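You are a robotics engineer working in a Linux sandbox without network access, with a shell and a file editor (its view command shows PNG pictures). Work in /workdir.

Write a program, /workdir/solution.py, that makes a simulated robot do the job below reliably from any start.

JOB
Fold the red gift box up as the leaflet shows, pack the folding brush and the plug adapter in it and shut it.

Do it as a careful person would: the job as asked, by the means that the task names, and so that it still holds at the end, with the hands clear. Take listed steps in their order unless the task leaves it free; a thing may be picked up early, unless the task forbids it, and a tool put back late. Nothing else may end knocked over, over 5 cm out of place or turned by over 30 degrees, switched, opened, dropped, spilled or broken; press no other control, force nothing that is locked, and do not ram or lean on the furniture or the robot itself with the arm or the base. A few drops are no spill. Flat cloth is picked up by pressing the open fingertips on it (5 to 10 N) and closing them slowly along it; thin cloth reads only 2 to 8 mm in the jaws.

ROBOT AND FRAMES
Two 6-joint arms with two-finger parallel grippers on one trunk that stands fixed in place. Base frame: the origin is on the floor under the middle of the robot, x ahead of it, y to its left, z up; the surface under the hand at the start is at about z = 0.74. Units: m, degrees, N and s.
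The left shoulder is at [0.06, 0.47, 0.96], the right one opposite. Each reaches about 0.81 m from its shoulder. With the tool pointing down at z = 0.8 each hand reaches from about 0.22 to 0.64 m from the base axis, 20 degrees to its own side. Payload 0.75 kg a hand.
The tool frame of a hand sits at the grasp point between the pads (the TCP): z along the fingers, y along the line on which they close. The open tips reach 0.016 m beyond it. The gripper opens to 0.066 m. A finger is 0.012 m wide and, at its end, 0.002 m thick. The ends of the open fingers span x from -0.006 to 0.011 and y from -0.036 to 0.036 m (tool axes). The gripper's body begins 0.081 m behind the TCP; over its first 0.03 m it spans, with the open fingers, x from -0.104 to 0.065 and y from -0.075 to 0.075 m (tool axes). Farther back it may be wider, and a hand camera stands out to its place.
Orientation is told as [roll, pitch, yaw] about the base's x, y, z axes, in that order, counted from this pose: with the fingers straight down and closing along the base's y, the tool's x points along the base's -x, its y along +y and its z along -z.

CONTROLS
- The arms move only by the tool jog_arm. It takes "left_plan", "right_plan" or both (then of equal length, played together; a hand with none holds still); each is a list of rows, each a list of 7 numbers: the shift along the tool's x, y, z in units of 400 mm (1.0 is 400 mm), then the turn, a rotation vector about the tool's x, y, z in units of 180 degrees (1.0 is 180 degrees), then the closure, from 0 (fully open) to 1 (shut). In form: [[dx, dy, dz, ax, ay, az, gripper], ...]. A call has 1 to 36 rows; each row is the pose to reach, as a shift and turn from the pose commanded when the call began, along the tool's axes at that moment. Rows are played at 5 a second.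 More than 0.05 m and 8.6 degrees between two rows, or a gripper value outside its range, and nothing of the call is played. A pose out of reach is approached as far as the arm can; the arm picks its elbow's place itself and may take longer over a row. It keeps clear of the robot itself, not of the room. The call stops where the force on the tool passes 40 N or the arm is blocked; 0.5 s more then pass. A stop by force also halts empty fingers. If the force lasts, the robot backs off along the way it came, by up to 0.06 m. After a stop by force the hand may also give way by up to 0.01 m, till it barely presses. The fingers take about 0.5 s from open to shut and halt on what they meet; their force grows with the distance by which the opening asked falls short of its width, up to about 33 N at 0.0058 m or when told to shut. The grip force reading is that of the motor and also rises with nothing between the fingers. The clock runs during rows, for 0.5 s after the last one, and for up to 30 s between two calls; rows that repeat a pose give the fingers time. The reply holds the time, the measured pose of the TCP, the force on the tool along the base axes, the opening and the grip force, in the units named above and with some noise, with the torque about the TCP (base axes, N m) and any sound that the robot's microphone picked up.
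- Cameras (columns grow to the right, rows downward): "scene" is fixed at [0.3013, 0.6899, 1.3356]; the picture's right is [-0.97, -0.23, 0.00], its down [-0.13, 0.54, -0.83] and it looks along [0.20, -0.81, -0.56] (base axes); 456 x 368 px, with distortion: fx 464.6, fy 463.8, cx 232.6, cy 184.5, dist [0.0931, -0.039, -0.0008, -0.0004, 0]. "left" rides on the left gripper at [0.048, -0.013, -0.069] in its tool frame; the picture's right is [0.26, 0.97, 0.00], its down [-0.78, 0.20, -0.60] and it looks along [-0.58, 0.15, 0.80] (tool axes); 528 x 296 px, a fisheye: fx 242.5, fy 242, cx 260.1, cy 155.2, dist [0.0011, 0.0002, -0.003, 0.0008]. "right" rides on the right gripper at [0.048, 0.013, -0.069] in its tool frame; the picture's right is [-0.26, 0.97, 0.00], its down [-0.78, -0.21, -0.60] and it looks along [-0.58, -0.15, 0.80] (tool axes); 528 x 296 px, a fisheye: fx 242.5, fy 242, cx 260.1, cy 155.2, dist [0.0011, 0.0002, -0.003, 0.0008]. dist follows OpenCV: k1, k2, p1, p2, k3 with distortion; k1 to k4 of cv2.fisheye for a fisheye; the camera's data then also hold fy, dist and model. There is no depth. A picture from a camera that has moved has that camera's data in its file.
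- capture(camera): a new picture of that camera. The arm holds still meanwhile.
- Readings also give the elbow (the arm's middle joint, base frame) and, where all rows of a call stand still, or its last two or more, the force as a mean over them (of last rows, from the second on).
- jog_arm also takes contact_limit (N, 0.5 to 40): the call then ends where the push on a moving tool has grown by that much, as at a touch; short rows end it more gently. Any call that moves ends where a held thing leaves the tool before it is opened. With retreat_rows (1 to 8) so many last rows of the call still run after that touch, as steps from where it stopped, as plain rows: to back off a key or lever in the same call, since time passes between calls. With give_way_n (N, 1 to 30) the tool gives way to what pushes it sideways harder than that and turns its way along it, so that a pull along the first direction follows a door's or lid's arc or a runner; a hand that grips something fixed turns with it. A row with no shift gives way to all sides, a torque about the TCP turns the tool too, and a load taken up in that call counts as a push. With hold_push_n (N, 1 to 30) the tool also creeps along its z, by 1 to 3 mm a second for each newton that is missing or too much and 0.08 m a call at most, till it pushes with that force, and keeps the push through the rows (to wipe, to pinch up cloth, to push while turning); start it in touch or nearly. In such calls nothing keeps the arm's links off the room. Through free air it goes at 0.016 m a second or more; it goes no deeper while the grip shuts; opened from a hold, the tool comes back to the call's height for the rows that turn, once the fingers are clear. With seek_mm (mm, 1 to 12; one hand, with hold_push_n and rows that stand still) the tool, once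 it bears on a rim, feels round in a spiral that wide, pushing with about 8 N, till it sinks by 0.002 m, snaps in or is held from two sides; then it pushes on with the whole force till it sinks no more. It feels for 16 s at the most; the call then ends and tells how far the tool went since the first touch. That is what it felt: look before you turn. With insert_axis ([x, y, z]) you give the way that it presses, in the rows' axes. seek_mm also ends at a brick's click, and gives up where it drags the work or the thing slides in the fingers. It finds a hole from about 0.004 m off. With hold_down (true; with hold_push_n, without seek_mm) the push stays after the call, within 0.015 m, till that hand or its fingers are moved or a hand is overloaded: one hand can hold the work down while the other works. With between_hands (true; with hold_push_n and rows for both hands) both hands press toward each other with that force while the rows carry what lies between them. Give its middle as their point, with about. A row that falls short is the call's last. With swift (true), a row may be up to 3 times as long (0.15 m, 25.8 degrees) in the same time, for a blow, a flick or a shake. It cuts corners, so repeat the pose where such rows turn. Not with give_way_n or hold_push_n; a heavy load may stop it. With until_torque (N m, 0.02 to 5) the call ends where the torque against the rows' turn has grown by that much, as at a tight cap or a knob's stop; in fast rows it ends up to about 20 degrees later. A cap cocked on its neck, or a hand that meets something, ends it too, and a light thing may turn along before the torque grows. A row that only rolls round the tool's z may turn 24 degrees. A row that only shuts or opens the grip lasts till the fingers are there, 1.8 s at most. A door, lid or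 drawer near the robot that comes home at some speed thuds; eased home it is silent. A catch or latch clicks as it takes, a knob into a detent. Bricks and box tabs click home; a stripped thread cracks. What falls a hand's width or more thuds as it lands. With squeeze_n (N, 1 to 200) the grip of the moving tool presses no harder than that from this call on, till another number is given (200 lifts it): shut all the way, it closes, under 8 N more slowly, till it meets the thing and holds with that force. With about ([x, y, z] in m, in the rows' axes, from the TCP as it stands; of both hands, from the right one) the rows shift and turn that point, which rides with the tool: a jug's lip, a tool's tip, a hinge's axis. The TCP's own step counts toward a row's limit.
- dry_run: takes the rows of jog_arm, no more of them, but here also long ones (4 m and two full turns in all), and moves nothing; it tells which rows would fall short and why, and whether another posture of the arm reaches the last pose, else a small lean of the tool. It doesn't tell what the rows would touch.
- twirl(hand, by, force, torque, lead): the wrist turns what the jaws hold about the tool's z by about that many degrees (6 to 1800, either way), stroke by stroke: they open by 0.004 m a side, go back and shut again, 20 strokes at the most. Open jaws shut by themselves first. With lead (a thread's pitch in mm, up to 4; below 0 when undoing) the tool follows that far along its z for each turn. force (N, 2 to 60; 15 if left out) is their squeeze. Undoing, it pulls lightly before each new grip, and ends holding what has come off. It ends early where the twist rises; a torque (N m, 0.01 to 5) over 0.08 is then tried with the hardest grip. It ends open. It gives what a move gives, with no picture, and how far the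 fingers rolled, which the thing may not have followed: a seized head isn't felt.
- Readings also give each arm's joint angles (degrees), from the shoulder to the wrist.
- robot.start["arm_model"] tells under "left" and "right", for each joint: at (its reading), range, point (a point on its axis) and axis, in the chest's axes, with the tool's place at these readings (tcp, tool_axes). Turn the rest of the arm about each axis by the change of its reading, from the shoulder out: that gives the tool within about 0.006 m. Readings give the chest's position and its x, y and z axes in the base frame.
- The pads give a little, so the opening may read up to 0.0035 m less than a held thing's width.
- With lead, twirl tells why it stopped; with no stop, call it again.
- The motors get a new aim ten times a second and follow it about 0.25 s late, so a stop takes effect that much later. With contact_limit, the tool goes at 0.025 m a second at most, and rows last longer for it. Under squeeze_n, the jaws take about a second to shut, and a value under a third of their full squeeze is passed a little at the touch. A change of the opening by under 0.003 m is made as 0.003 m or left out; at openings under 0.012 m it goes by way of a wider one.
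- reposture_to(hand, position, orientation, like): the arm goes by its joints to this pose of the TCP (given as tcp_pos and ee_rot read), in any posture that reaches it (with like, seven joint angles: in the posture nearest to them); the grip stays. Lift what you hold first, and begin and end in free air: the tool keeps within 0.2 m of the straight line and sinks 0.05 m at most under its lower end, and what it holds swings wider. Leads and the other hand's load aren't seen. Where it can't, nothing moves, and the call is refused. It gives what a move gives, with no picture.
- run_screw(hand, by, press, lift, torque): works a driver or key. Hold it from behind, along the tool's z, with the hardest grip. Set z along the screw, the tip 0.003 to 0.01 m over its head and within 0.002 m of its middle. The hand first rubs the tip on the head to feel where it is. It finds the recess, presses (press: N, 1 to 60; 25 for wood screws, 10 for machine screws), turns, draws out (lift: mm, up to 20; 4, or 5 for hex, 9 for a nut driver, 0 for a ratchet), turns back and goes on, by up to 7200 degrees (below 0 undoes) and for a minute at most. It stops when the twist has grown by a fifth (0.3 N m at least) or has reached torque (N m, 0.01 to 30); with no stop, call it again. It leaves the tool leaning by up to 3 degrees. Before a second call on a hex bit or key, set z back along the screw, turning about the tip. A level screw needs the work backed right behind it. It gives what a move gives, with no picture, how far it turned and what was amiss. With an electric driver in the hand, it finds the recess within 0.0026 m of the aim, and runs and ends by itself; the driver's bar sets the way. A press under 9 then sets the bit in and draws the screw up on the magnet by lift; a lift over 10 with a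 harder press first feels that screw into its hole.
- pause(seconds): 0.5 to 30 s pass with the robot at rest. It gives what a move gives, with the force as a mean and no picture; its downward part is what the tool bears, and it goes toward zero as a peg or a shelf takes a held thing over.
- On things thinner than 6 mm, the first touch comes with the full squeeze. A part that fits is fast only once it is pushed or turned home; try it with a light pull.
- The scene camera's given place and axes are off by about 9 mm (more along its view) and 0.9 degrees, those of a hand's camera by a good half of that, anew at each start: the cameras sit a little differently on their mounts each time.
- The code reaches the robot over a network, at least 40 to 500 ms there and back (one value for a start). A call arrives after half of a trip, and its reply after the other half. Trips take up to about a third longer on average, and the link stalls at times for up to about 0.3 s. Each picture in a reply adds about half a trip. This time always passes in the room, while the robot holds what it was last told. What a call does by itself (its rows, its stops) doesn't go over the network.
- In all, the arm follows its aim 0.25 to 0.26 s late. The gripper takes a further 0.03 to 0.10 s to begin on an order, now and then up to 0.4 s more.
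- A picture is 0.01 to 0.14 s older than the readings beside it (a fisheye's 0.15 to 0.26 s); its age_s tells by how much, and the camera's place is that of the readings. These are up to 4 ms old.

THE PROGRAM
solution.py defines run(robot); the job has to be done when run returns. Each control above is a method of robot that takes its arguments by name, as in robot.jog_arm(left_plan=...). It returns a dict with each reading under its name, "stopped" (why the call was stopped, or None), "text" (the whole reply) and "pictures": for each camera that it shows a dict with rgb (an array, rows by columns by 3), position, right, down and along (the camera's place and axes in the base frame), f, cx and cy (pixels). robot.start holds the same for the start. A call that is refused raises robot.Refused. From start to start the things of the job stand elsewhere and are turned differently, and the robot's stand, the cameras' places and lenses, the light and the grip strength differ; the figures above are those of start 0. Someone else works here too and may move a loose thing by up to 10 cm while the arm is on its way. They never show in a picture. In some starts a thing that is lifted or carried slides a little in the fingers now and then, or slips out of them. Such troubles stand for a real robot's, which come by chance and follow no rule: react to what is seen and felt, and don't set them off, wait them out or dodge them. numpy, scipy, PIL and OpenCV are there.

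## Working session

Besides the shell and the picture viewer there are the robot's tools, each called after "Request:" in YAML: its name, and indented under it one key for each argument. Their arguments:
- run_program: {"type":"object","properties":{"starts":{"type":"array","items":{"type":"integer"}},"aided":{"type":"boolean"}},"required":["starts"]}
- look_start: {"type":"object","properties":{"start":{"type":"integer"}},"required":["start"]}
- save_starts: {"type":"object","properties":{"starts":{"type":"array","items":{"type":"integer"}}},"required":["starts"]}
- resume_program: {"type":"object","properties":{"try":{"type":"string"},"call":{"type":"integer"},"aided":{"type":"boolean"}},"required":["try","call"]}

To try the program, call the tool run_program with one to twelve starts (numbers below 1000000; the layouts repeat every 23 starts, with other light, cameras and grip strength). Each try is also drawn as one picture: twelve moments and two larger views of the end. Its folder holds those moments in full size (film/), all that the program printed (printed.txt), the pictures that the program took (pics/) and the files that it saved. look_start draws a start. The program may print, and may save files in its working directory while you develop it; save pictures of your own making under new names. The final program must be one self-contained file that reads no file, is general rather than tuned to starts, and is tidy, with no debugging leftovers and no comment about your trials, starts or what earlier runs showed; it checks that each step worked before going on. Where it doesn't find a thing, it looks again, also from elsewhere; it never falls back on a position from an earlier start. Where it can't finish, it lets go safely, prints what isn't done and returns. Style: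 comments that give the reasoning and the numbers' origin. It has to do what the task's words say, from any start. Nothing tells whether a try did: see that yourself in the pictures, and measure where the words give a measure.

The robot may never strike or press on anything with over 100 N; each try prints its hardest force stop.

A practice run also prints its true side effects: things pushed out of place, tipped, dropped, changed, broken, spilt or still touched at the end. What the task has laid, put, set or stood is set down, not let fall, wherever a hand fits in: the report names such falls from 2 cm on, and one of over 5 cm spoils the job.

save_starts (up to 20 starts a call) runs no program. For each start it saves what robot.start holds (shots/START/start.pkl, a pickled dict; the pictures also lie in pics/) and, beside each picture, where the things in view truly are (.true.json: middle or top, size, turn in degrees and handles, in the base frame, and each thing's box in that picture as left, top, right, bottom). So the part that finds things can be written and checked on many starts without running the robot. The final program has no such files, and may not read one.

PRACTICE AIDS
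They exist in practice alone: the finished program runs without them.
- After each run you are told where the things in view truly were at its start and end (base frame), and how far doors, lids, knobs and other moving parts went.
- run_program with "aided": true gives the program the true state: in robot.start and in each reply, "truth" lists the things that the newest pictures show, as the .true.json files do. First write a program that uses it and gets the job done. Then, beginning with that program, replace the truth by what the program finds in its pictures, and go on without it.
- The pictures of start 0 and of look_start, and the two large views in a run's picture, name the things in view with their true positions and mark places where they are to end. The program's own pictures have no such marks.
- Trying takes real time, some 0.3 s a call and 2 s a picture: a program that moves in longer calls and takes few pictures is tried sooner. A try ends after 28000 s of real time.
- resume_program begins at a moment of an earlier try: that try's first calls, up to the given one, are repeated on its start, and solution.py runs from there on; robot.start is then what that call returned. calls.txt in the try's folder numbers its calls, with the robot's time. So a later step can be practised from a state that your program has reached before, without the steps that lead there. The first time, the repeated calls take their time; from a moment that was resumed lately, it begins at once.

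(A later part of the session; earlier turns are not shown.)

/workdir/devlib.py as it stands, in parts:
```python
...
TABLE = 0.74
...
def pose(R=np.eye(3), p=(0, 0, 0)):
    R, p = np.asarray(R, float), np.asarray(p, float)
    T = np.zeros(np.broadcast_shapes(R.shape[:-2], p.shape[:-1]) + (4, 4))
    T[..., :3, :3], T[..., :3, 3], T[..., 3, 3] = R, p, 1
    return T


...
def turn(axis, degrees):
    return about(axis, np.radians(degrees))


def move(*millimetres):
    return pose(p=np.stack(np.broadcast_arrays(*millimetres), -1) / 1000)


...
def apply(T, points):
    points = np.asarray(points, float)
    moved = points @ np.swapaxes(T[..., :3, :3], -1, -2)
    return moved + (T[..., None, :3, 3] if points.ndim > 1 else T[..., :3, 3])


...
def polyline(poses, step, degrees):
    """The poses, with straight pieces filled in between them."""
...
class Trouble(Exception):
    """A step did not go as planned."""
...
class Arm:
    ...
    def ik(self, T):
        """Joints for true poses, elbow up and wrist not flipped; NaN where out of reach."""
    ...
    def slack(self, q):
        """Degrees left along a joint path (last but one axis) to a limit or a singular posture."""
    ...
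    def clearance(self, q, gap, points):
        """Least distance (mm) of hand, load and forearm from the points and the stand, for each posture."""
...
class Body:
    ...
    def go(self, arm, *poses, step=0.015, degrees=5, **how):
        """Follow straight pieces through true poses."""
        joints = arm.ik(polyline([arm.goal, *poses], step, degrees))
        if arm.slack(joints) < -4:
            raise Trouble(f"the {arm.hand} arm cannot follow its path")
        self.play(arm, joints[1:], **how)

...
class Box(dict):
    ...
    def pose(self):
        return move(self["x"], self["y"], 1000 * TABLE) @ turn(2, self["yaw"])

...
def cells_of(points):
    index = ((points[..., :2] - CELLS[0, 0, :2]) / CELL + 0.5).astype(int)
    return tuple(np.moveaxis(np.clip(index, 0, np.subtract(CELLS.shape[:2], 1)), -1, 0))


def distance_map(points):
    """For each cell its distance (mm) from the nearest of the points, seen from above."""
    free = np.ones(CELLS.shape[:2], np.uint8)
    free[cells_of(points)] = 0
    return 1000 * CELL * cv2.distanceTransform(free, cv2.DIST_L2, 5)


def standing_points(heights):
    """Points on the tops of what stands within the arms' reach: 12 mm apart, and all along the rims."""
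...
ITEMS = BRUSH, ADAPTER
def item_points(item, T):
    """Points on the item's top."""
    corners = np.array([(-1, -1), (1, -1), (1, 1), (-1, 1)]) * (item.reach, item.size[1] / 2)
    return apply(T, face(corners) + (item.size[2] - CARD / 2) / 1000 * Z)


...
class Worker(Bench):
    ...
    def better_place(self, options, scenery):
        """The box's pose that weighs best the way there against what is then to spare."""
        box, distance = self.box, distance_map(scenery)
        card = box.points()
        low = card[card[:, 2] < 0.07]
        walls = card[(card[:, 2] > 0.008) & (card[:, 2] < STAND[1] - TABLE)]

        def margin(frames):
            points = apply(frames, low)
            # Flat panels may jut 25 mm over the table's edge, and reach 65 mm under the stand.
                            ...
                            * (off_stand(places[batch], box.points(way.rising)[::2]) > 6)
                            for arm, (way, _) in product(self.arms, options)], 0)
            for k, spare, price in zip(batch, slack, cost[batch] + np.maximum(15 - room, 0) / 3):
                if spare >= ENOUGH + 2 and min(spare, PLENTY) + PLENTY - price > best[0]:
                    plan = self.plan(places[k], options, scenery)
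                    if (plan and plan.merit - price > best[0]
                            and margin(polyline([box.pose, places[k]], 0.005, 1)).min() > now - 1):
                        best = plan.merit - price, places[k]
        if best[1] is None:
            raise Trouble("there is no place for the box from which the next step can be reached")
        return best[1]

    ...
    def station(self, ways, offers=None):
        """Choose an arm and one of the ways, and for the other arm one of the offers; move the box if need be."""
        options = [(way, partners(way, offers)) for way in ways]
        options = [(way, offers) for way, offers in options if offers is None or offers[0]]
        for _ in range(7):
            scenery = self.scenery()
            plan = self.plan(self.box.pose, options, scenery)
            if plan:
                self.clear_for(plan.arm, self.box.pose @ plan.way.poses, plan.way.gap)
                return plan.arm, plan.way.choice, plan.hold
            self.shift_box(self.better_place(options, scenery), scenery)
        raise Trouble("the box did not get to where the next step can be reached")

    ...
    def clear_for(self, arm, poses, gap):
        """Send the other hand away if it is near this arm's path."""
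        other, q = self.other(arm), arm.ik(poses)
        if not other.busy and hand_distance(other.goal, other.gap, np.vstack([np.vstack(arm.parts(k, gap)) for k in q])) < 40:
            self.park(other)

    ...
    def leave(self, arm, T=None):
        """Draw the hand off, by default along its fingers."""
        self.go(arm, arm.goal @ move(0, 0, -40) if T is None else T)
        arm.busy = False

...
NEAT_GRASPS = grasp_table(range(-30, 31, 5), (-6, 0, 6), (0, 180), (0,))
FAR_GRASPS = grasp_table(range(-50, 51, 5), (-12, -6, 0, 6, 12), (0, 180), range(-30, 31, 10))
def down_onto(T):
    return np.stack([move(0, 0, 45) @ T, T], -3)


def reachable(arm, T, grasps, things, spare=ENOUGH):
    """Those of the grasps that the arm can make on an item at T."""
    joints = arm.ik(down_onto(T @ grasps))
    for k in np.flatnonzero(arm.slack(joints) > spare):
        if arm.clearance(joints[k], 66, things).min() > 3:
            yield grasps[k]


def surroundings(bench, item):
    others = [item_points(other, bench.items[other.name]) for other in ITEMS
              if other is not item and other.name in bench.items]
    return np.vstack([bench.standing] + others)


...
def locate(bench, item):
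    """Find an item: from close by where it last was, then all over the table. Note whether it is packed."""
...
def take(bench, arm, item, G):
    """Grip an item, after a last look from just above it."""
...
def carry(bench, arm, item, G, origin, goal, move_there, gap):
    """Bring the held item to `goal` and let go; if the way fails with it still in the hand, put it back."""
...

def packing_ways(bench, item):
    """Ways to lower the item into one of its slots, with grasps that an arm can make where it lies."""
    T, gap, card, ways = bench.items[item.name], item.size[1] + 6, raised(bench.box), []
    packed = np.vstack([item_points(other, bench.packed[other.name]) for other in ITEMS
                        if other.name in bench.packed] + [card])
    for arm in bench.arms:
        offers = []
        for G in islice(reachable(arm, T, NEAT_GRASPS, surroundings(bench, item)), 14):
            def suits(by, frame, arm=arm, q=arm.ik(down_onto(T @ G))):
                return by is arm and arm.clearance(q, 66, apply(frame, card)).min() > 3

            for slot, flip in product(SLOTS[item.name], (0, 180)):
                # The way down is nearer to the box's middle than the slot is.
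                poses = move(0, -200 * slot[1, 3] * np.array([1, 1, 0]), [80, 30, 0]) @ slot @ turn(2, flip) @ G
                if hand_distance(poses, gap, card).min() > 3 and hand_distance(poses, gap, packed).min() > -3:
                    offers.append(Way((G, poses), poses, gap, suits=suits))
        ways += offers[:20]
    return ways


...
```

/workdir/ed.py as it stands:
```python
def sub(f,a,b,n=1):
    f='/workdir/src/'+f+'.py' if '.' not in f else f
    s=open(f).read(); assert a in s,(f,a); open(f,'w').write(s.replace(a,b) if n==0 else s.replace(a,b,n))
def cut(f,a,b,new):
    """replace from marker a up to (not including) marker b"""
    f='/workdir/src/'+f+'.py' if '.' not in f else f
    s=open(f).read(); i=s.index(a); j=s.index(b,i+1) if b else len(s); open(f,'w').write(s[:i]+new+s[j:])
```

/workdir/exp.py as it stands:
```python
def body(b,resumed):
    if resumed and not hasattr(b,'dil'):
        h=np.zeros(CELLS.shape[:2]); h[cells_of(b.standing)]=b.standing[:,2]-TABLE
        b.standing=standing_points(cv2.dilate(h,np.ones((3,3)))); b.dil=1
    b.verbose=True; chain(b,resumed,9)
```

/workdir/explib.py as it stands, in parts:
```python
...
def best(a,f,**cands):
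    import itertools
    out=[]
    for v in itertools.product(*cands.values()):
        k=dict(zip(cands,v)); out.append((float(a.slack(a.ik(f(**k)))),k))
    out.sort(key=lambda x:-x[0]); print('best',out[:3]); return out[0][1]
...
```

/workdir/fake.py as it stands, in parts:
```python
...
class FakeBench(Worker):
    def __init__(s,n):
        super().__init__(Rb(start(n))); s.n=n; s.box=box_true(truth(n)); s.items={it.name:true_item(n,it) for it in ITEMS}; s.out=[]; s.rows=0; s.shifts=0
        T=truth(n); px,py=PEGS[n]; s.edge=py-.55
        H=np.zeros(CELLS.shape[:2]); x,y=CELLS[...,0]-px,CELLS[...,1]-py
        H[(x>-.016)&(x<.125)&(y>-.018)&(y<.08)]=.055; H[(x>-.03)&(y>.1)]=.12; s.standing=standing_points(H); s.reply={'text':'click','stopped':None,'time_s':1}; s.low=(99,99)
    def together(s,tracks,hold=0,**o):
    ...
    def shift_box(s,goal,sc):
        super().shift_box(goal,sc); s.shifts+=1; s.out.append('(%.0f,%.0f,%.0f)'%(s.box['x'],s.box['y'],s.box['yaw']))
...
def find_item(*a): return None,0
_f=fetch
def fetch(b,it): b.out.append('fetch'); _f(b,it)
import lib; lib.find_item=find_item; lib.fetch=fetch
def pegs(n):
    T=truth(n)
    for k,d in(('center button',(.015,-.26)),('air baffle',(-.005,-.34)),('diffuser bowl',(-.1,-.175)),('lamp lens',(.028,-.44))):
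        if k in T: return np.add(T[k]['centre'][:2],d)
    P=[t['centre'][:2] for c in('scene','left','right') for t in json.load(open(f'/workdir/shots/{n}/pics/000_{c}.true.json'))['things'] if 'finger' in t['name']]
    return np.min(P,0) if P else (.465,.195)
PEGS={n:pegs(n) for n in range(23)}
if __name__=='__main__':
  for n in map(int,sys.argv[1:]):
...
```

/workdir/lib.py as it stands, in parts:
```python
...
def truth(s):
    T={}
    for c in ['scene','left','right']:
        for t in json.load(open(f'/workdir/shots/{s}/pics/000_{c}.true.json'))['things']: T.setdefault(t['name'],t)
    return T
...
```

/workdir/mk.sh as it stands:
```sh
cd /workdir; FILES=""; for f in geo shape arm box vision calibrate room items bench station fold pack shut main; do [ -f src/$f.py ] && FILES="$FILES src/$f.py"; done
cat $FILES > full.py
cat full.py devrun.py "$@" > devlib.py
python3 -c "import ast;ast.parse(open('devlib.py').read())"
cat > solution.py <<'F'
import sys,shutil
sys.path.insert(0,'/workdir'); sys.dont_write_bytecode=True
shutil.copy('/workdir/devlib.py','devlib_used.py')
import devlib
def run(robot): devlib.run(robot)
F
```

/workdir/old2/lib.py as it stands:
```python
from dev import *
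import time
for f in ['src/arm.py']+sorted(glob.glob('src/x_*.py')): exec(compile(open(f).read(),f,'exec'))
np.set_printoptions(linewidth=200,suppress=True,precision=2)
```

View /workdir/v/a.png

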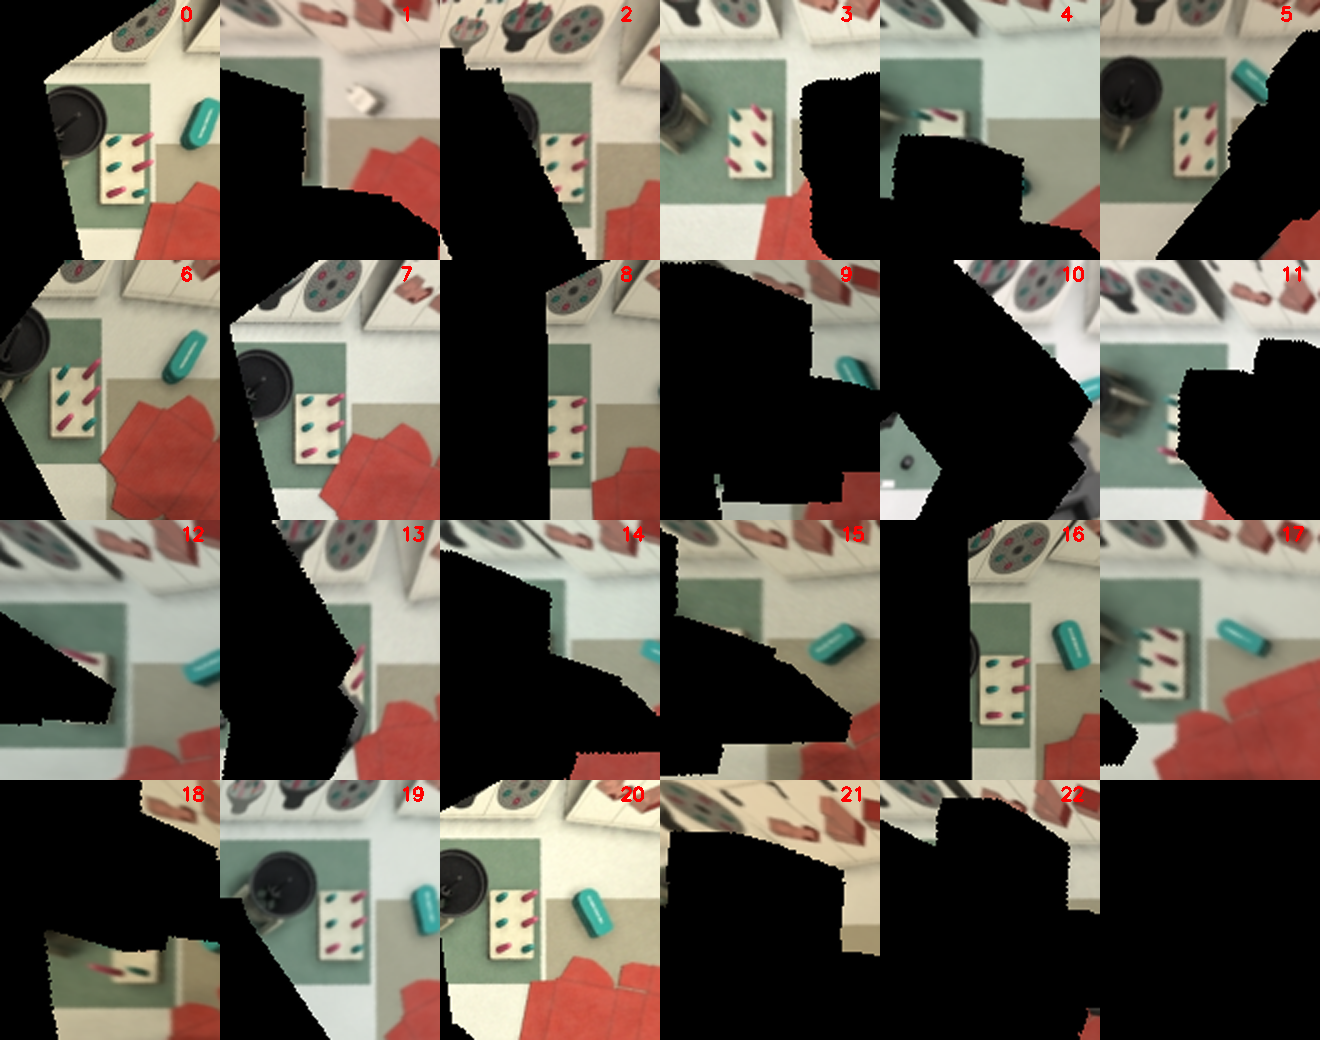

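```bash
cd /workdir && python3 - <<'E'
from ed import *
cut('fake.py',"        T=truth(n); px,py","s.reply=",'''        s.edge=EDGE[n]/1000; x0=.452 if n in(1,3,4,5,6,14,15,17,19,20,22) else .404; y0=s.edge+.51
        H=np.zeros(CELLS.shape[:2]); x,y=CELLS[...,0]-x0,CELLS[...,1]-y0
        H[(x>.048)&(x<.2)&(y>.016)&(y<.11)]=.055; H[(x>.072)&(y>.14)]=.12; s.standing=standing_points(H); ''')
cut('fake.py','def pegs(n)',"if __name__",'EDGE=[-352,-252,-352,-300,-252,-304,-252,-300,-352,-304,-400,-304,-304,-352,-304,-252,-352,-252,-404,-352,-252,-300,-252]\n')
sub('fake.py','''_f=fetch
def fetch(b,it): b.out.append('fetch'); _f(b,it)
import lib; lib.find_item=find_item; lib.fetch=fetch''','''_f=slide
def slide(b,it,*a): b.out.append('~'+it.name[0]); _f(b,it,*a); b.out.append('%.0f,%.0f~'%tuple(b.items[it.name][:2,3]*1000))
import lib; lib.find_item=find_item; lib.slide=slide''')
E
cat src/items.py src/shape.py; sed -n 1,94p src/arm.py
```

```text
# ---------------------------------------------------------- seeing the items
# An item's frame stands on the table under the middle of its body, x along it. It is
# found by probes: pairs of places just inside and outside the edges of its faces, of
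# which one must be lighter (or greener) than the other.

GLARE = np.log(255)               # brightness of an overexposed patch, which hides edges
Item = namedtuple("Item", "name size reach quarters channel contrast probes")


def tealness(view):
    return np.maximum(greenness(view) - 0.2, 0)


def face_probes(middle, u, v, sign, share=0.8):
    """Probes (place, way out, face's normal, sign) round a face with half sides u and v."""
    normal = unit(np.cross(u, v))
    return [(middle + k * a + t * b, k * unit(a), normal, sign)
            for a, b in ((u, v), (v, u)) for k in (1, -1)
            for t in np.linspace(-share, share, 2 + int(np.linalg.norm(b) / 8))]


def adapter_probes(length, width, height):
    """Its top is lighter than all around it; its sides and its two prongs are darker."""
    u, v, w = np.diag([length, width, height]) / 2
    probes = face_probes(2 * w, u, v, 1)
    for out, along in ((u, v), (v, -u), (-u, -v), (-v, u)):
        probes += face_probes(out + w, along, w, -1, 0.6)
    return probes + [(np.array([x, y + k, height / 2]), 1.5 * k * Y, Z, -1)
                     for x in (28, 32, 36) for y in (-9, 9) for k in (-1, 1)]


def probe_table(probes):
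    return [np.array(column, float) for column in zip(*probes)]


# Sizes in mm from the pictures; `reach` is along x, prongs included; `quarters` are the turns to tell apart.
ADAPTER = Item("plug adapter", (45.5, 37.5, 22), 41, range(4), brightness, 0.15,
               probe_table(adapter_probes(45.5, 37.5, 22)))
BRUSH = Item("folding brush", (96, 41, 20), 48, range(1), tealness, 0.15,
             probe_table(face_probes(20 * Z, 47.5 * X, 19.5 * Y, 1, 0.6)))
ITEMS = BRUSH, ADAPTER


def item_points(item, T):
    """Points on the item's top."""
    corners = np.array([(-1, -1), (1, -1), (1, 1), (-1, 1)]) * (item.reach, item.size[1] / 2)
    return apply(T, face(corners) + (item.size[2] - CARD / 2) / 1000 * Z)


def nearness(view, points):
    """A picture counts by how large things appear in it."""
    return (0.3 / np.linalg.norm(points - view.camera[:3, 3], axis=-1)) ** 2


def item_scores(item, views, images, T, width):
    """How well the item fits at each pose (0 to 1), with probes that reach `width` mm to either side."""
    place, way, normal, sign = item.probes
    inner, outer = (apply(T, (place + k * width * way) / 1000) for k in (-1, 1))
    total, weights = 0, 0
    for view, image in zip(views, images):
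        inside, outside = view.at(image, inner), view.at(image, outer)
        step = np.tanh(sign * (inside - outside) / item.contrast)
        facing = np.maximum(unit(apply(inv(T), view.camera[:3, 3])) @ normal.T, 0)
        weight = np.isfinite(step) * facing * nearness(view, T[:, None, :3, 3])
        weight[np.minimum(inside, outside) > GLARE] *= 0.3
        total, weights = total + np.nansum(weight * step, 1), weights + weight.sum(1)
    return total / (weights + 0.05 * len(place))


def likely_poses(item, views, images, allowed):
    """The allowed places where, seen from above, there is most of a step on all sides of the item's top."""
    rows, columns = np.nonzero(allowed)
    tops = np.float32([view.at(image, CELLS + item.size[2] / 1000 * Z) for view, image in zip(views, images)])
    near = np.float32([nearness(view, CELLS[rows, columns]) for view in views])
    slopes = np.stack(np.gradient(tops, axis=(1, 2)), -1)
    best, yaws = np.zeros(CELLS.shape[:2], np.float32), np.zeros(CELLS.shape[:2])
    for yaw in range(0, 180, 15):
        R, sides = turn(2, yaw)[:2, :2], []
        for axis in (0, 1):
            steps = np.tanh(2 * slopes @ np.float32(R[:, axis]) / item.contrast)
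            for k in (1, -1):
                places = [k * R[:, axis] * item.size[axis] + t * R[:, 1 - axis] * item.size[1 - axis]
                          for t in (-0.6, 0, 0.6)]
                side = np.mean([np.roll(steps, -np.round(p / 2000 / CELL).astype(int), (1, 2))[:, rows, columns]
                                for p in places], 0)
                sides.append(-k * np.nansum(near * side, 0) / (np.sum(near * np.isfinite(side), 0) + 0.3))
        score = np.mean(sides, 0) + np.min(sides, 0)
        better = score > best[rows, columns]
        best[rows[better], columns[better]], yaws[rows[better], columns[better]] = score[better], yaw
    peaks = np.nonzero((best == cv2.dilate(best, np.ones((9, 9)))) & (best > 0))
    return (pose(p=CELLS[peaks]) @ turn(2, yaws[peaks]))[np.argsort(-best[peaks])[:5]]


def find_item(item, views, allowed):
    """The item's best pose on the allowed cells, and its score."""
    images = [item.channel(view).astype(np.float32) for view in views]
    found = [(0, np.eye(4))]
    for T, quarter in product(likely_poses(item, views, images, allowed), item.quarters):
        T = T @ turn(2, 90 * quarter)
        for shift, angle, width in ((3, 5, 3), (1, 1.5, 2)):
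            x, y, yaw = np.array(list(product(range(-2, 3), repeat=3))).T
            tried = T @ move(shift * x, shift * y, 0) @ turn(2, angle * yaw)
            scores = item_scores(item, views, images, tried, width)
            T = tried[scores.argmax()]
        found.append((scores.max(), T))
    score, T = max(found, key=lambda pair: pair[0])
    return T, score


# ---------------------------------------------------------- the hand's shape
# In the tool frame, in mm, from the robot's data and its outline in the scene camera.
# The fingers are pyramids that end at z = 16. The blocks (lowest and highest corner) are
# the rail, the motor and the two camera brackets.

BLOCKS = np.array([[(-32, -76, -100), (30, 76, -71)], [(-40, -28, -230), (28, 28, -100)],
                   [(-115, -24, -135), (-40, 24, -95)], [(30, -24, -92), (62, 24, -70)]], float)
FINGERTIP = move(-3, 0, -16)      # from the middle of the fingers' ends to the TCP
STAND = 0.18, 0.845               # the robot keeps its hands out of x and z both below these


def lattice(low, high, step):
    """Points (m) on the edges of a block (mm)."""
    ticks = [np.linspace(a, b, int(np.ceil((b - a) / step)) + 1) for a, b in zip(low, high)]
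    grid = np.stack(np.meshgrid(*ticks), -1).reshape(-1, 3)
    return grid[((grid == low) | (grid == high)).sum(1) >= 2] / 1000


BLOCK_POINTS = [lattice(*block, 20) for block in BLOCKS]
LINK_POINTS = lattice((-35, -35, 0), (35, 35, 300), 35)


def hand_parts(gap):
    """Points that span the two fingers and the blocks."""
    back = np.array([0, 22, 44, 66, 87.0])
    w = np.minimum(back, 66)
    finger = np.vstack([np.c_[3 - 0.05 * w + side * (6 + 0.33 * w), gap / 2 + outer * (2 + 0.38 * w), 16 - back]
                        for side in (1, -1) for outer in (0, 1)]) / 1000
    return [finger, finger * (1, -1, 1), *BLOCK_POINTS]


def hand_points(gap):
    return np.vstack(hand_parts(gap))


def block(a, b, c):
    """Distance from a block, given how far a point lies outside of it along each axis."""
    outside = np.sqrt(np.maximum(a, 0) ** 2 + np.maximum(b, 0) ** 2 + np.maximum(c, 0) ** 2)
    return outside + np.minimum(np.maximum(np.maximum(a, b), c), 0)


def hand_distance(T, gap, points):
    """Least distance (mm, below 0 inside) of the points from the hand, for each of its poses."""
    x, y, z = np.moveaxis(apply(inv(T), points).astype(np.float32) * 1000, -1, 0)
    w, y = np.clip(16 - z, 0, 66), np.abs(y)
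    out = y - np.asarray(gap)[..., None] / 2
    d = block(0.95 * (np.abs(x - 3 + 0.05 * w) - 6 - 0.33 * w), np.maximum(-out, 0.93 * (out - 2 - 0.38 * w)),
              np.maximum(z - 16, -71 - z))
    for (x0, _, z0), (x1, y1, z1) in BLOCKS:
        d = np.minimum(d, block(np.maximum(x0 - x, x - x1), y - y1, np.maximum(z0 - z, z - z1)))
    return d.min(-1, initial=999)


# -------------------------------------------------------------------- arms

class Trouble(Exception):
    """A step did not go as planned."""


DOWN = turn(1, 180)
LINKS = 0.3059, 0.3, 0.2          # upper arm, forearm, wrist to TCP (arm_model)
KINK = np.radians(11.31)          # the upper arm's bend: its angle less the shoulder's reading
LIMITS = np.radians([[-175, -92.7, -9.3, -175, -105, -175], [175, 81.3, 166.7, 175, 126, 175]])
STIFFNESS = np.degrees([0.9, 4.6, 4.0, 0.6, 0.65, 0.18])  # N m / rad, from pressing on the table
JOINTS = [0, 1, 3, 4, 5, 6]       # of the seven readings; the third never moves


class Arm:
    """Kinematics and servo model of one arm.

    `err` holds what the readings don't know: the base's turn and shift (6), the joints'
    zero errors (6) and the camera's mount (6). Poses that include it are called true.
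    """

    def __init__(self, hand, start):
        self.hand = hand
        self.mirror = np.array([-1, 1, 1, -1, 1, -1]) if hand == "left" else np.ones(6)
        self.kink = np.array([0, KINK, -KINK, 0, 0, 0])
        self.shoulder = np.add(start["arm_model"][hand]["point"][1], start["chest position"])
        self.err = np.zeros(18)
        self.update(start)
        self.mount = inv(self.read) @ camera_pose(start["pictures"][hand])
        self.command = self.read      # the pose last commanded
        self.aim = self.q             # the joints that command is to give
        self.sense = np.zeros(6)      # the way each joint last moved
        self.closure = 0.0
        self.load = None              # the held item's middle in the tool frame, and its half sizes (mm)
        self.busy = False             # at work, and not to be sent out of the way

    def update(self, reply):
        R = Rotation.from_euler("xyz", reply[self.hand + "_ee_rot"], degrees=True).as_matrix()
        self.read = pose(R, reply[self.hand + "_tcp_pos"]) @ DOWN
        q = np.radians(reply[self.hand + "_joint angles"])[JOINTS] * self.mirror + self.kink
        self.q = self.refine(q, self.read)
        self.gap = 1000 * reply[self.hand + "_finger_gap"]
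        self.force = np.array(reply.get(self.hand + "_mean force", reply[self.hand + "_force"]))

    def chain(self, q, err):
        """Frames after each joint, and the tool's."""
        q = np.asarray(q) + err[6:12]
        T, frames = pose(p=self.shoulder) @ twist(err), []
        for i, (axis, length) in enumerate(zip((2, 1, 1, 2, 1, 2), (0, 0, LINKS[0], LINKS[1], 0, 0))):
            T = T @ pose(p=length * Z) @ about(axis, q[..., i])
            frames.append(T)
        return frames + [T @ pose(p=LINKS[2] * Z)]

    def fk(self, q, err=None):
        return self.chain(q, self.err if err is None else err)[-1]

    def nominal(self, q):
        return self.fk(q, np.zeros(18))

    def axes(self, q):
        """Origins and axes of the joints, and the tool's pose."""
        frames = self.chain(q, np.zeros(18))
        axes = [T[:3, k] for T, k in zip(frames, (2, 1, 1, 2, 1, 2))]
        return np.array(frames)[:6, :3, 3], np.array(axes), frames[-1]

    def refine(self, q, read):
        """The joint readings are rounded to 0.1 degrees; the pose reading is finer."""
        at, axes, T = self.axes(q)
        J = np.vstack([np.cross(axes, T[:3, 3] - at).T, 0.1 * axes.T])
        e = np.r_[read[:3, 3] - T[:3, 3], 0.1 * rotvec(read[:3, :3] @ T[:3, :3].T)]
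        return q + np.linalg.solve(J.T @ J + 1e-4 * np.eye(6), J.T @ e)

    def ik(self, T):
        """Joints for true poses, elbow up and wrist not flipped; NaN where out of reach."""
        T = inv(pose(p=self.shoulder) @ twist(self.err)) @ T
        x, y, z = np.moveaxis(T[..., :3, 3] - LINKS[2] * T[..., :3, 2], -1, 0)
        a, b = LINKS[:2]
        cos = (x * x + y * y + z * z - a * a - b * b) / (2 * a * b)
        bend = np.arccos(np.where(np.abs(cos) < 1, cos, np.nan))
        waist = np.arctan2(y, x)
        lift = np.arctan2(np.hypot(x, y), z) - np.arctan2(b * np.sin(bend), a + b * np.cos(bend))
        M = about(1, -lift - bend) @ about(2, -waist) @ T
        wrist = [np.arctan2(M[..., 1, 2], M[..., 0, 2]), np.arccos(np.clip(M[..., 2, 2], -1, 1)),
                 np.arctan2(M[..., 2, 1], -M[..., 2, 0])]
        return np.stack([waist, lift, bend] + wrist, -1) - self.err[6:12]

    def slack(self, q):
        """Degrees left along a joint path (last but one axis) to a limit or a singular posture."""
        room = np.degrees(np.minimum(q - LIMITS[0], LIMITS[1] - q))
        room[..., 1] *= 2         # a degree at the shoulder is worth more than one at the wrist
        room[..., 2] = np.minimum(room[..., 2], np.degrees(q[..., 2]) - 15)
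        room[..., 4] = np.minimum(room[..., 4], np.degrees(q[..., 4]) - 8)
```

```bash
cd /workdir && python3 - <<'E'
from ed import *
cut('pack','def fetch','def packing_ways','''def slide(bench, item, wanted):
    """Slide an item over the table to the nearest place that is wanted."""
    T = bench.items[item.name]
    things = np.vstack([surroundings(bench, item), apply(bench.box.pose, bench.box.points())])
    distance = distance_map(things[things[:, 2] < TABLE + 0.07])

    def margin(T):
        points = item_points(item, T)
        return min(distance[cells_of(points)].min(), 1000 * (points[..., 1].min() - bench.edge) - 20)

    holds = [(arm, G) for arm in bench.arms for G in islice(reachable(arm, T, FAR_GRASPS, things, 3), 12)]
    moves = sorted(product(range(30, 200, 20), range(0, 360, 20), range(-80, 81, 20)), key=lambda m: m[0] + abs(m[2]))
    for far, heading, turned in moves * bool(holds):
        goal = pose(p=turn(2, heading)[:3, 0] * far / 1000) @ T @ turn(2, turned)
        path = polyline([T, goal], 0.012, 4)
        if margin(goal) < 20 or margin(path) < min(margin(T), 10) - 2 or not wanted(goal):
            continue
        for arm, G in holds:
            q = arm.ik(np.array([*path, move(0, 0, 45) @ goal]) @ G)
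            if arm.slack(q) > 3 and arm.clearance(q, 66, things).min() > 3:
                bench.clear_for(arm, path @ G, 66)
                take(bench, arm, item, G)
                carry(bench, arm, item, G, T, goal,
                      lambda: bench.go(arm, *move(0, 0, 3) @ path[1:] @ G, goal @ G, hold=1), 66)
                return bench.leave(arm, down_onto(goal @ G)[0])
    raise Trouble(f"the {item.name} lies where no hand can move it")


def make_room(bench, card):
    """Slide the items out of the way of these points."""
    distance = distance_map(card)
    for item in ITEMS:
        def room(T):
            return distance[cells_of(item_points(item, T))].min()

        if item.name in bench.items and room(bench.items[item.name]) < 20:
            locate(bench, item)
            slide(bench, item, lambda T: room(T) > 30)


def fetch(bench, item):
    """Slide an item that lies too far or too awkwardly to where it can be taken neatly."""
    things = np.vstack([surroundings(bench, item), apply(bench.box.pose, bench.box.points())])
    slide(bench, item, lambda T: any(True for arm in bench.arms for _ in reachable(arm, T, NEAT_GRASPS[:22], things, 14)))


''')
sub('station','''        if best[1] is None:
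            raise Trouble("there is no place for the box from which the next step can be reached")
''','')
sub('station','what is then to spare."""','what is then to spare, or None."""')
sub('station','''            self.shift_box(self.better_place(options, scenery), scenery)
''','''            if (goal := self.better_place(options, scenery)) is not None:
                self.shift_box(goal, scenery)
            elif (goal := self.better_place(options, self.standing)) is not None:
                make_room(self, apply(polyline([self.box.pose, goal], 0.012, 3), self.box.points()))
            else:
                break
''')
sub('station','"the box did not get to where the next step can be reached"','"the box cannot be got to where the next step is within reach"')
E
sh mk.sh exp.py; cat > fk.sh <<'E'
cd /workdir; export OMP_NUM_THREADS=1 OPENBLAS_NUM_THREADS=1
echo "${@:-$(seq 0 22)}" | tr ' ' '\n' | xargs -P2 -n1 python3 fake.py 2>&1 | sort -n > f1.txt
E
sh fk.sh; cut -c1-330 f1.txt | grep -E "FAIL|Error|LOW-[2-9]|/-"; cut -d'|' -f1 f1.txt | tr '\n' ';'
```

```text
0 23s shifts 7 rows 3585 |rpaR(370,-130,-20)pR|osipRR|feaRpRR(355,-150,-10)R|cfrRp|rin(340,-110,-0)Rpp|pta|rpaL(310,-250,-30)R|rbap(295,-50,-10)pL|pit~f564,98~LpRLOW-2/22|cliLp|tli(370,17,65)(385,30,80)pL|pliL
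1 18s shifts 3 rows 3345 |rpaRpR|osiRpR|feapLRR(310,10,-20)pL|cfr(344,10,-12)RpLOW-2/99|rinRp|pta|rpaLL|rbapL|pitR~p595,198~LLOW-0/53|cliLp|tlip(382,47,74)LLOW4/-3|pliL
4 27s shifts 11 rows 3299 |rpaL(350,-44,34)p(370,-70,30)R|osiR(355,10,30)pL|feaLR(385,-30,30)pL(355,-50,20)R|cfr(400,30,20)Rp|rinRp|pta|rpa(400,30,30)L(445,30,120)R|rba(348,30,-167)(325,30,-150)pRLOW24/-2|pitLp~p535,-134~(310,30,-150)pRFAIL the right arm has no free way @pack_item/carry/move_there/reach
5 16s shifts 6 rows 2836 |rpapLL|osiLpL|feaLpLR(340,-30,20)pR|cfr(366,-13,20)p(400,10,20)Rp|rinRp|pta|rpa(400,10,30)L(445,-70,10)pL|rba(370,10,-0)pL|pit~fFAIL the folding brush lies where no hand can move it @pack_item/fetch/slide/slide
6 12s shifts 4 rows 1591 |rpaR(370,-30,-40)pR|osiLR|feaRpLR(310,-70,-40)R|cfr(370,-50,-10)Rp|rin(370,-10,0)RpFAIL the right arm has no free way @roll_inner_wall/hold/approach/reach/park/park/reach
12 18s shifts 9 rows 3713 |rpaR~p582,-158~(378,-65,10)(400,-70,10)R|osiR(370,-90,10)R|feaRRpR(310,-50,10)pL|cfr(370,-50,10)RpLOW-2/94|rinRp|pta|rpaL(400,-110,0)L|rba(310,-70,-20)pL|pit~f543,87~LRLOW0/45|cliLp|tli(370,25,59)p(385,50,80)L|pliL
15 12s shifts 5 rows 3647 |rpaR(370,-10,30)pL|osiRLpp|feaLRpL(340,-30,20)pR|cfr(400,-30,20)RpLOW35/-3|rinRp|pta|rpaL(400,-30,-0)pL|rbapL|pit~f592,143~L~p574,-124~R|cliLp|tli(385,50,80)pL|pliL
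17 11s shifts 4 rows 3561 |rpapLL|osipLL|feaLRpL(340,-30,20)pR|cfr(400,-30,20)RpLOW35/-3|rinRp|pta|rpaL(400,-30,0)pL|rbapL|pit~f593,180~LR|cliLp|tli(385,50,80)pL|pliL
19 13s shifts 8 rows 3789 |rpaR(340,-150,20)pRLOW14/-3|osiRR|feaRR(385,-150,20)pR(340,-150,10)R|cfr(370,-150,10)Rp|rin(370,-110,10)Rpp|pta|rpaL(400,-110,-0)L|rba(370,10,0)pL|pit~f547,68~L~p629,-253~R|cliLp|tli(385,50,80)pL|pliL
22 13s shifts 5 rows 3630 |rpa(385,-10,37)LpL|osiRL|feaLpLRp(340,-30,20)pRLOW3/-3|cfrp(400,-30,20)pRpLOW6/-3|rinRp|pta|rpaL(400,-30,-0)pL|rbapL|pit~f622,184~pL~p583,-164~R|cliLp|tli(385,50,80)pL|pliL
0 23s shifts 7 rows 3585 ;1 18s shifts 3 rows 3345 ;2 26s shifts 7 rows 3607 ;3 18s shifts 5 rows 3499 ;4 27s shifts 11 rows 3299 ;5 16s shifts 6 rows 2836 ;6 12s shifts 4 rows 1591 ;7 26s shifts 7 rows 3508 ;8 30s shifts 7 rows 3500 ;9 29s shifts 8 rows 3634 ;10 22s shifts 6 rows 3544 ;11 15s shifts 9 rows 3717 ;12 18s shifts 9 rows 3713 ;13 14s shifts 8 rows 3647 ;14 11s shifts 6 rows 3583 ;15 12s shifts 5 rows 3647 ;16 15s shifts 7 rows 3568 ;17 11s shifts 4 rows 3561 ;18 15s shifts 6 rows 3649 ;19 13s shifts 8 rows 3789 ;20 16s shifts 8 rows 3835 ;21 12s shifts 6 rows 3389 ;22 13s shifts 5 rows 3630 ;
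```

Request:
resume_program:
  try: "078_start8"
  call: 561
  aided: true

```text
start 8: the program ran to its end; ended at 1601 s after 231 calls; force stops 0; side effects: gb brush was dropped, not set down; folding brush was let fall 6 cm into its place; picture: runs/081_start8/film.png
truly, at the start (base frame, m): red gift box middle [0.355, -0.144, 0.741], turned 2.0 degrees; folding brush middle [0.575, -0.019, 0.75], turned 47.0 degrees; red gift box inside top [0.355, -0.142, 0.743], turned 2.0 degrees; plug adapter middle [0.59, -0.214, 0.751], turned -128.0 degrees; red gift box lid middle [0.348, 0.041, 0.741], turned to -0.0 degrees (shut 90.0, open 0.0); red gift box back wall middle [0.352, -0.049, 0.741], turned to -0.0 degrees (shut 90.0, open 0.0); red gift box lid flap middle [0.344, 0.126, 0.741], turned to -0.0 degrees (shut 90.0, open 0.0); red gift box right lid wing middle [0.456, 0.049, 0.741], turned to 0.0 degrees (shut 90.0, open 0.0); red gift box left lid wing middle [0.24, 0.04, 0.741], turned to 0.0 degrees (shut 90.0, open 0.0); red gift box right back ear middle [0.472, -0.047, 0.741], turned to 0.0 degrees (shut 90.0, open 0.0); red gift box left back ear middle [0.232, -0.056, 0.741], turned to 0.0 degrees (shut 90.0, open 0.0); short finger middle [0.465, 0.195, 0.76], turned -90.0 degrees; red gift box inner wall middle [0.362, -0.302, 0.741], turned to -0.0 degrees (shut 90.0, open 0.0); red gift box wall top middle [0.361, -0.271, 0.741], turned to -0.0 degrees (shut 90.0, open 0.0); red gift box front wall middle [0.359, -0.239, 0.741], turned to -0.0 degrees (shut 90.0, open 0.0); red gift box right side middle [0.475, -0.139, 0.741], turned to -0.0 degrees (shut 90.0, open 0.0)
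truly, at the end (base frame, m): red gift box middle [0.309, -0.09, 0.741], turned -19.0 degrees; folding brush middle [0.48, 0.016, 0.75], turned 43.0 degrees; red gift box inside top [0.309, -0.089, 0.743], turned -19.0 degrees; plug adapter middle [0.59, -0.214, 0.751], turned -128.0 degrees; red gift box lid flap middle [0.381, 0.114, 0.871], turned to 41.0 degrees (shut 90.0, open 0.0); red gift box left lid wing middle [0.272, 0.085, 0.83], turned to 73.0 degrees (shut 90.0, open 0.0); red gift box wall top middle [0.287, -0.15, 0.799], turned to 80.8 degrees (shut 90.0, open 0.0); red gift box lid middle [0.363, 0.063, 0.812], turned to 0.2 degrees (shut 90.0, open 0.0); red gift box inner wall middle [0.289, -0.147, 0.771], turned to 98.3 degrees (shut 90.0, open 0.0); red gift box front wall middle [0.286, -0.153, 0.77], turned to 89.6 degrees (shut 90.0, open 0.0); red gift box left side middle [0.222, -0.06, 0.77], turned to 90.0 degrees (shut 90.0, open 0.0); red gift box left back ear middle [0.272, -0.009, 0.77], turned to 86.9 degrees (shut 90.0, open 0.0); red gift box right lid wing middle [0.451, 0.023, 0.829], turned to 63.6 degrees (shut 90.0, open 0.0); red gift box right side middle [0.395, -0.121, 0.77], turned to 89.5 degrees (shut 90.0, open 0.0); red gift box back wall middle [0.339, -0.006, 0.758], turned to 36.1 degrees (shut 90.0, open 0.0); red gift box right back ear middle [0.389, -0.05, 0.77], turned to 86.5 degrees (shut 90.0, open 0.0)
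truly, parts that move: red gift box lid turns from 90 (shut) to 0 (open) degrees: -0 at the start, -1.1 to 8.4 on the way, 0.2 at the end; red gift box back wall turns from 90 (shut) to 0 (open) degrees: -0 at the start, -0.3 to 80 on the way, 36.1 at the end; red gift box lid flap turns from 90 (shut) to 0 (open) degrees: -0 at the start, -0 to 134.4 on the way, 41 at the end; red gift box right lid wing turns from 90 (shut) to 0 (open) degrees: 0 at the start, 0 to 72.2 on the way, 63.6 at the end; red gift box left lid wing turns from 90 (shut) to 0 (open) degrees: 0 at the start, 0 to 73.2 on the way, 73 at the end; red gift box right back ear turns from 90 (shut) to 0 (open) degrees: 0 at the start, 0 to 89 on the way, 86.5 at the end; red gift box left back ear turns from 90 (shut) to 0 (open) degrees: 0 at the start, 0 to 89 on the way, 86.9 at the end; red gift box inner wall turns from 90 (shut) to 0 (open) degrees: -0 at the start, -0 to 98.4 on the way, 98.3 at the end
```

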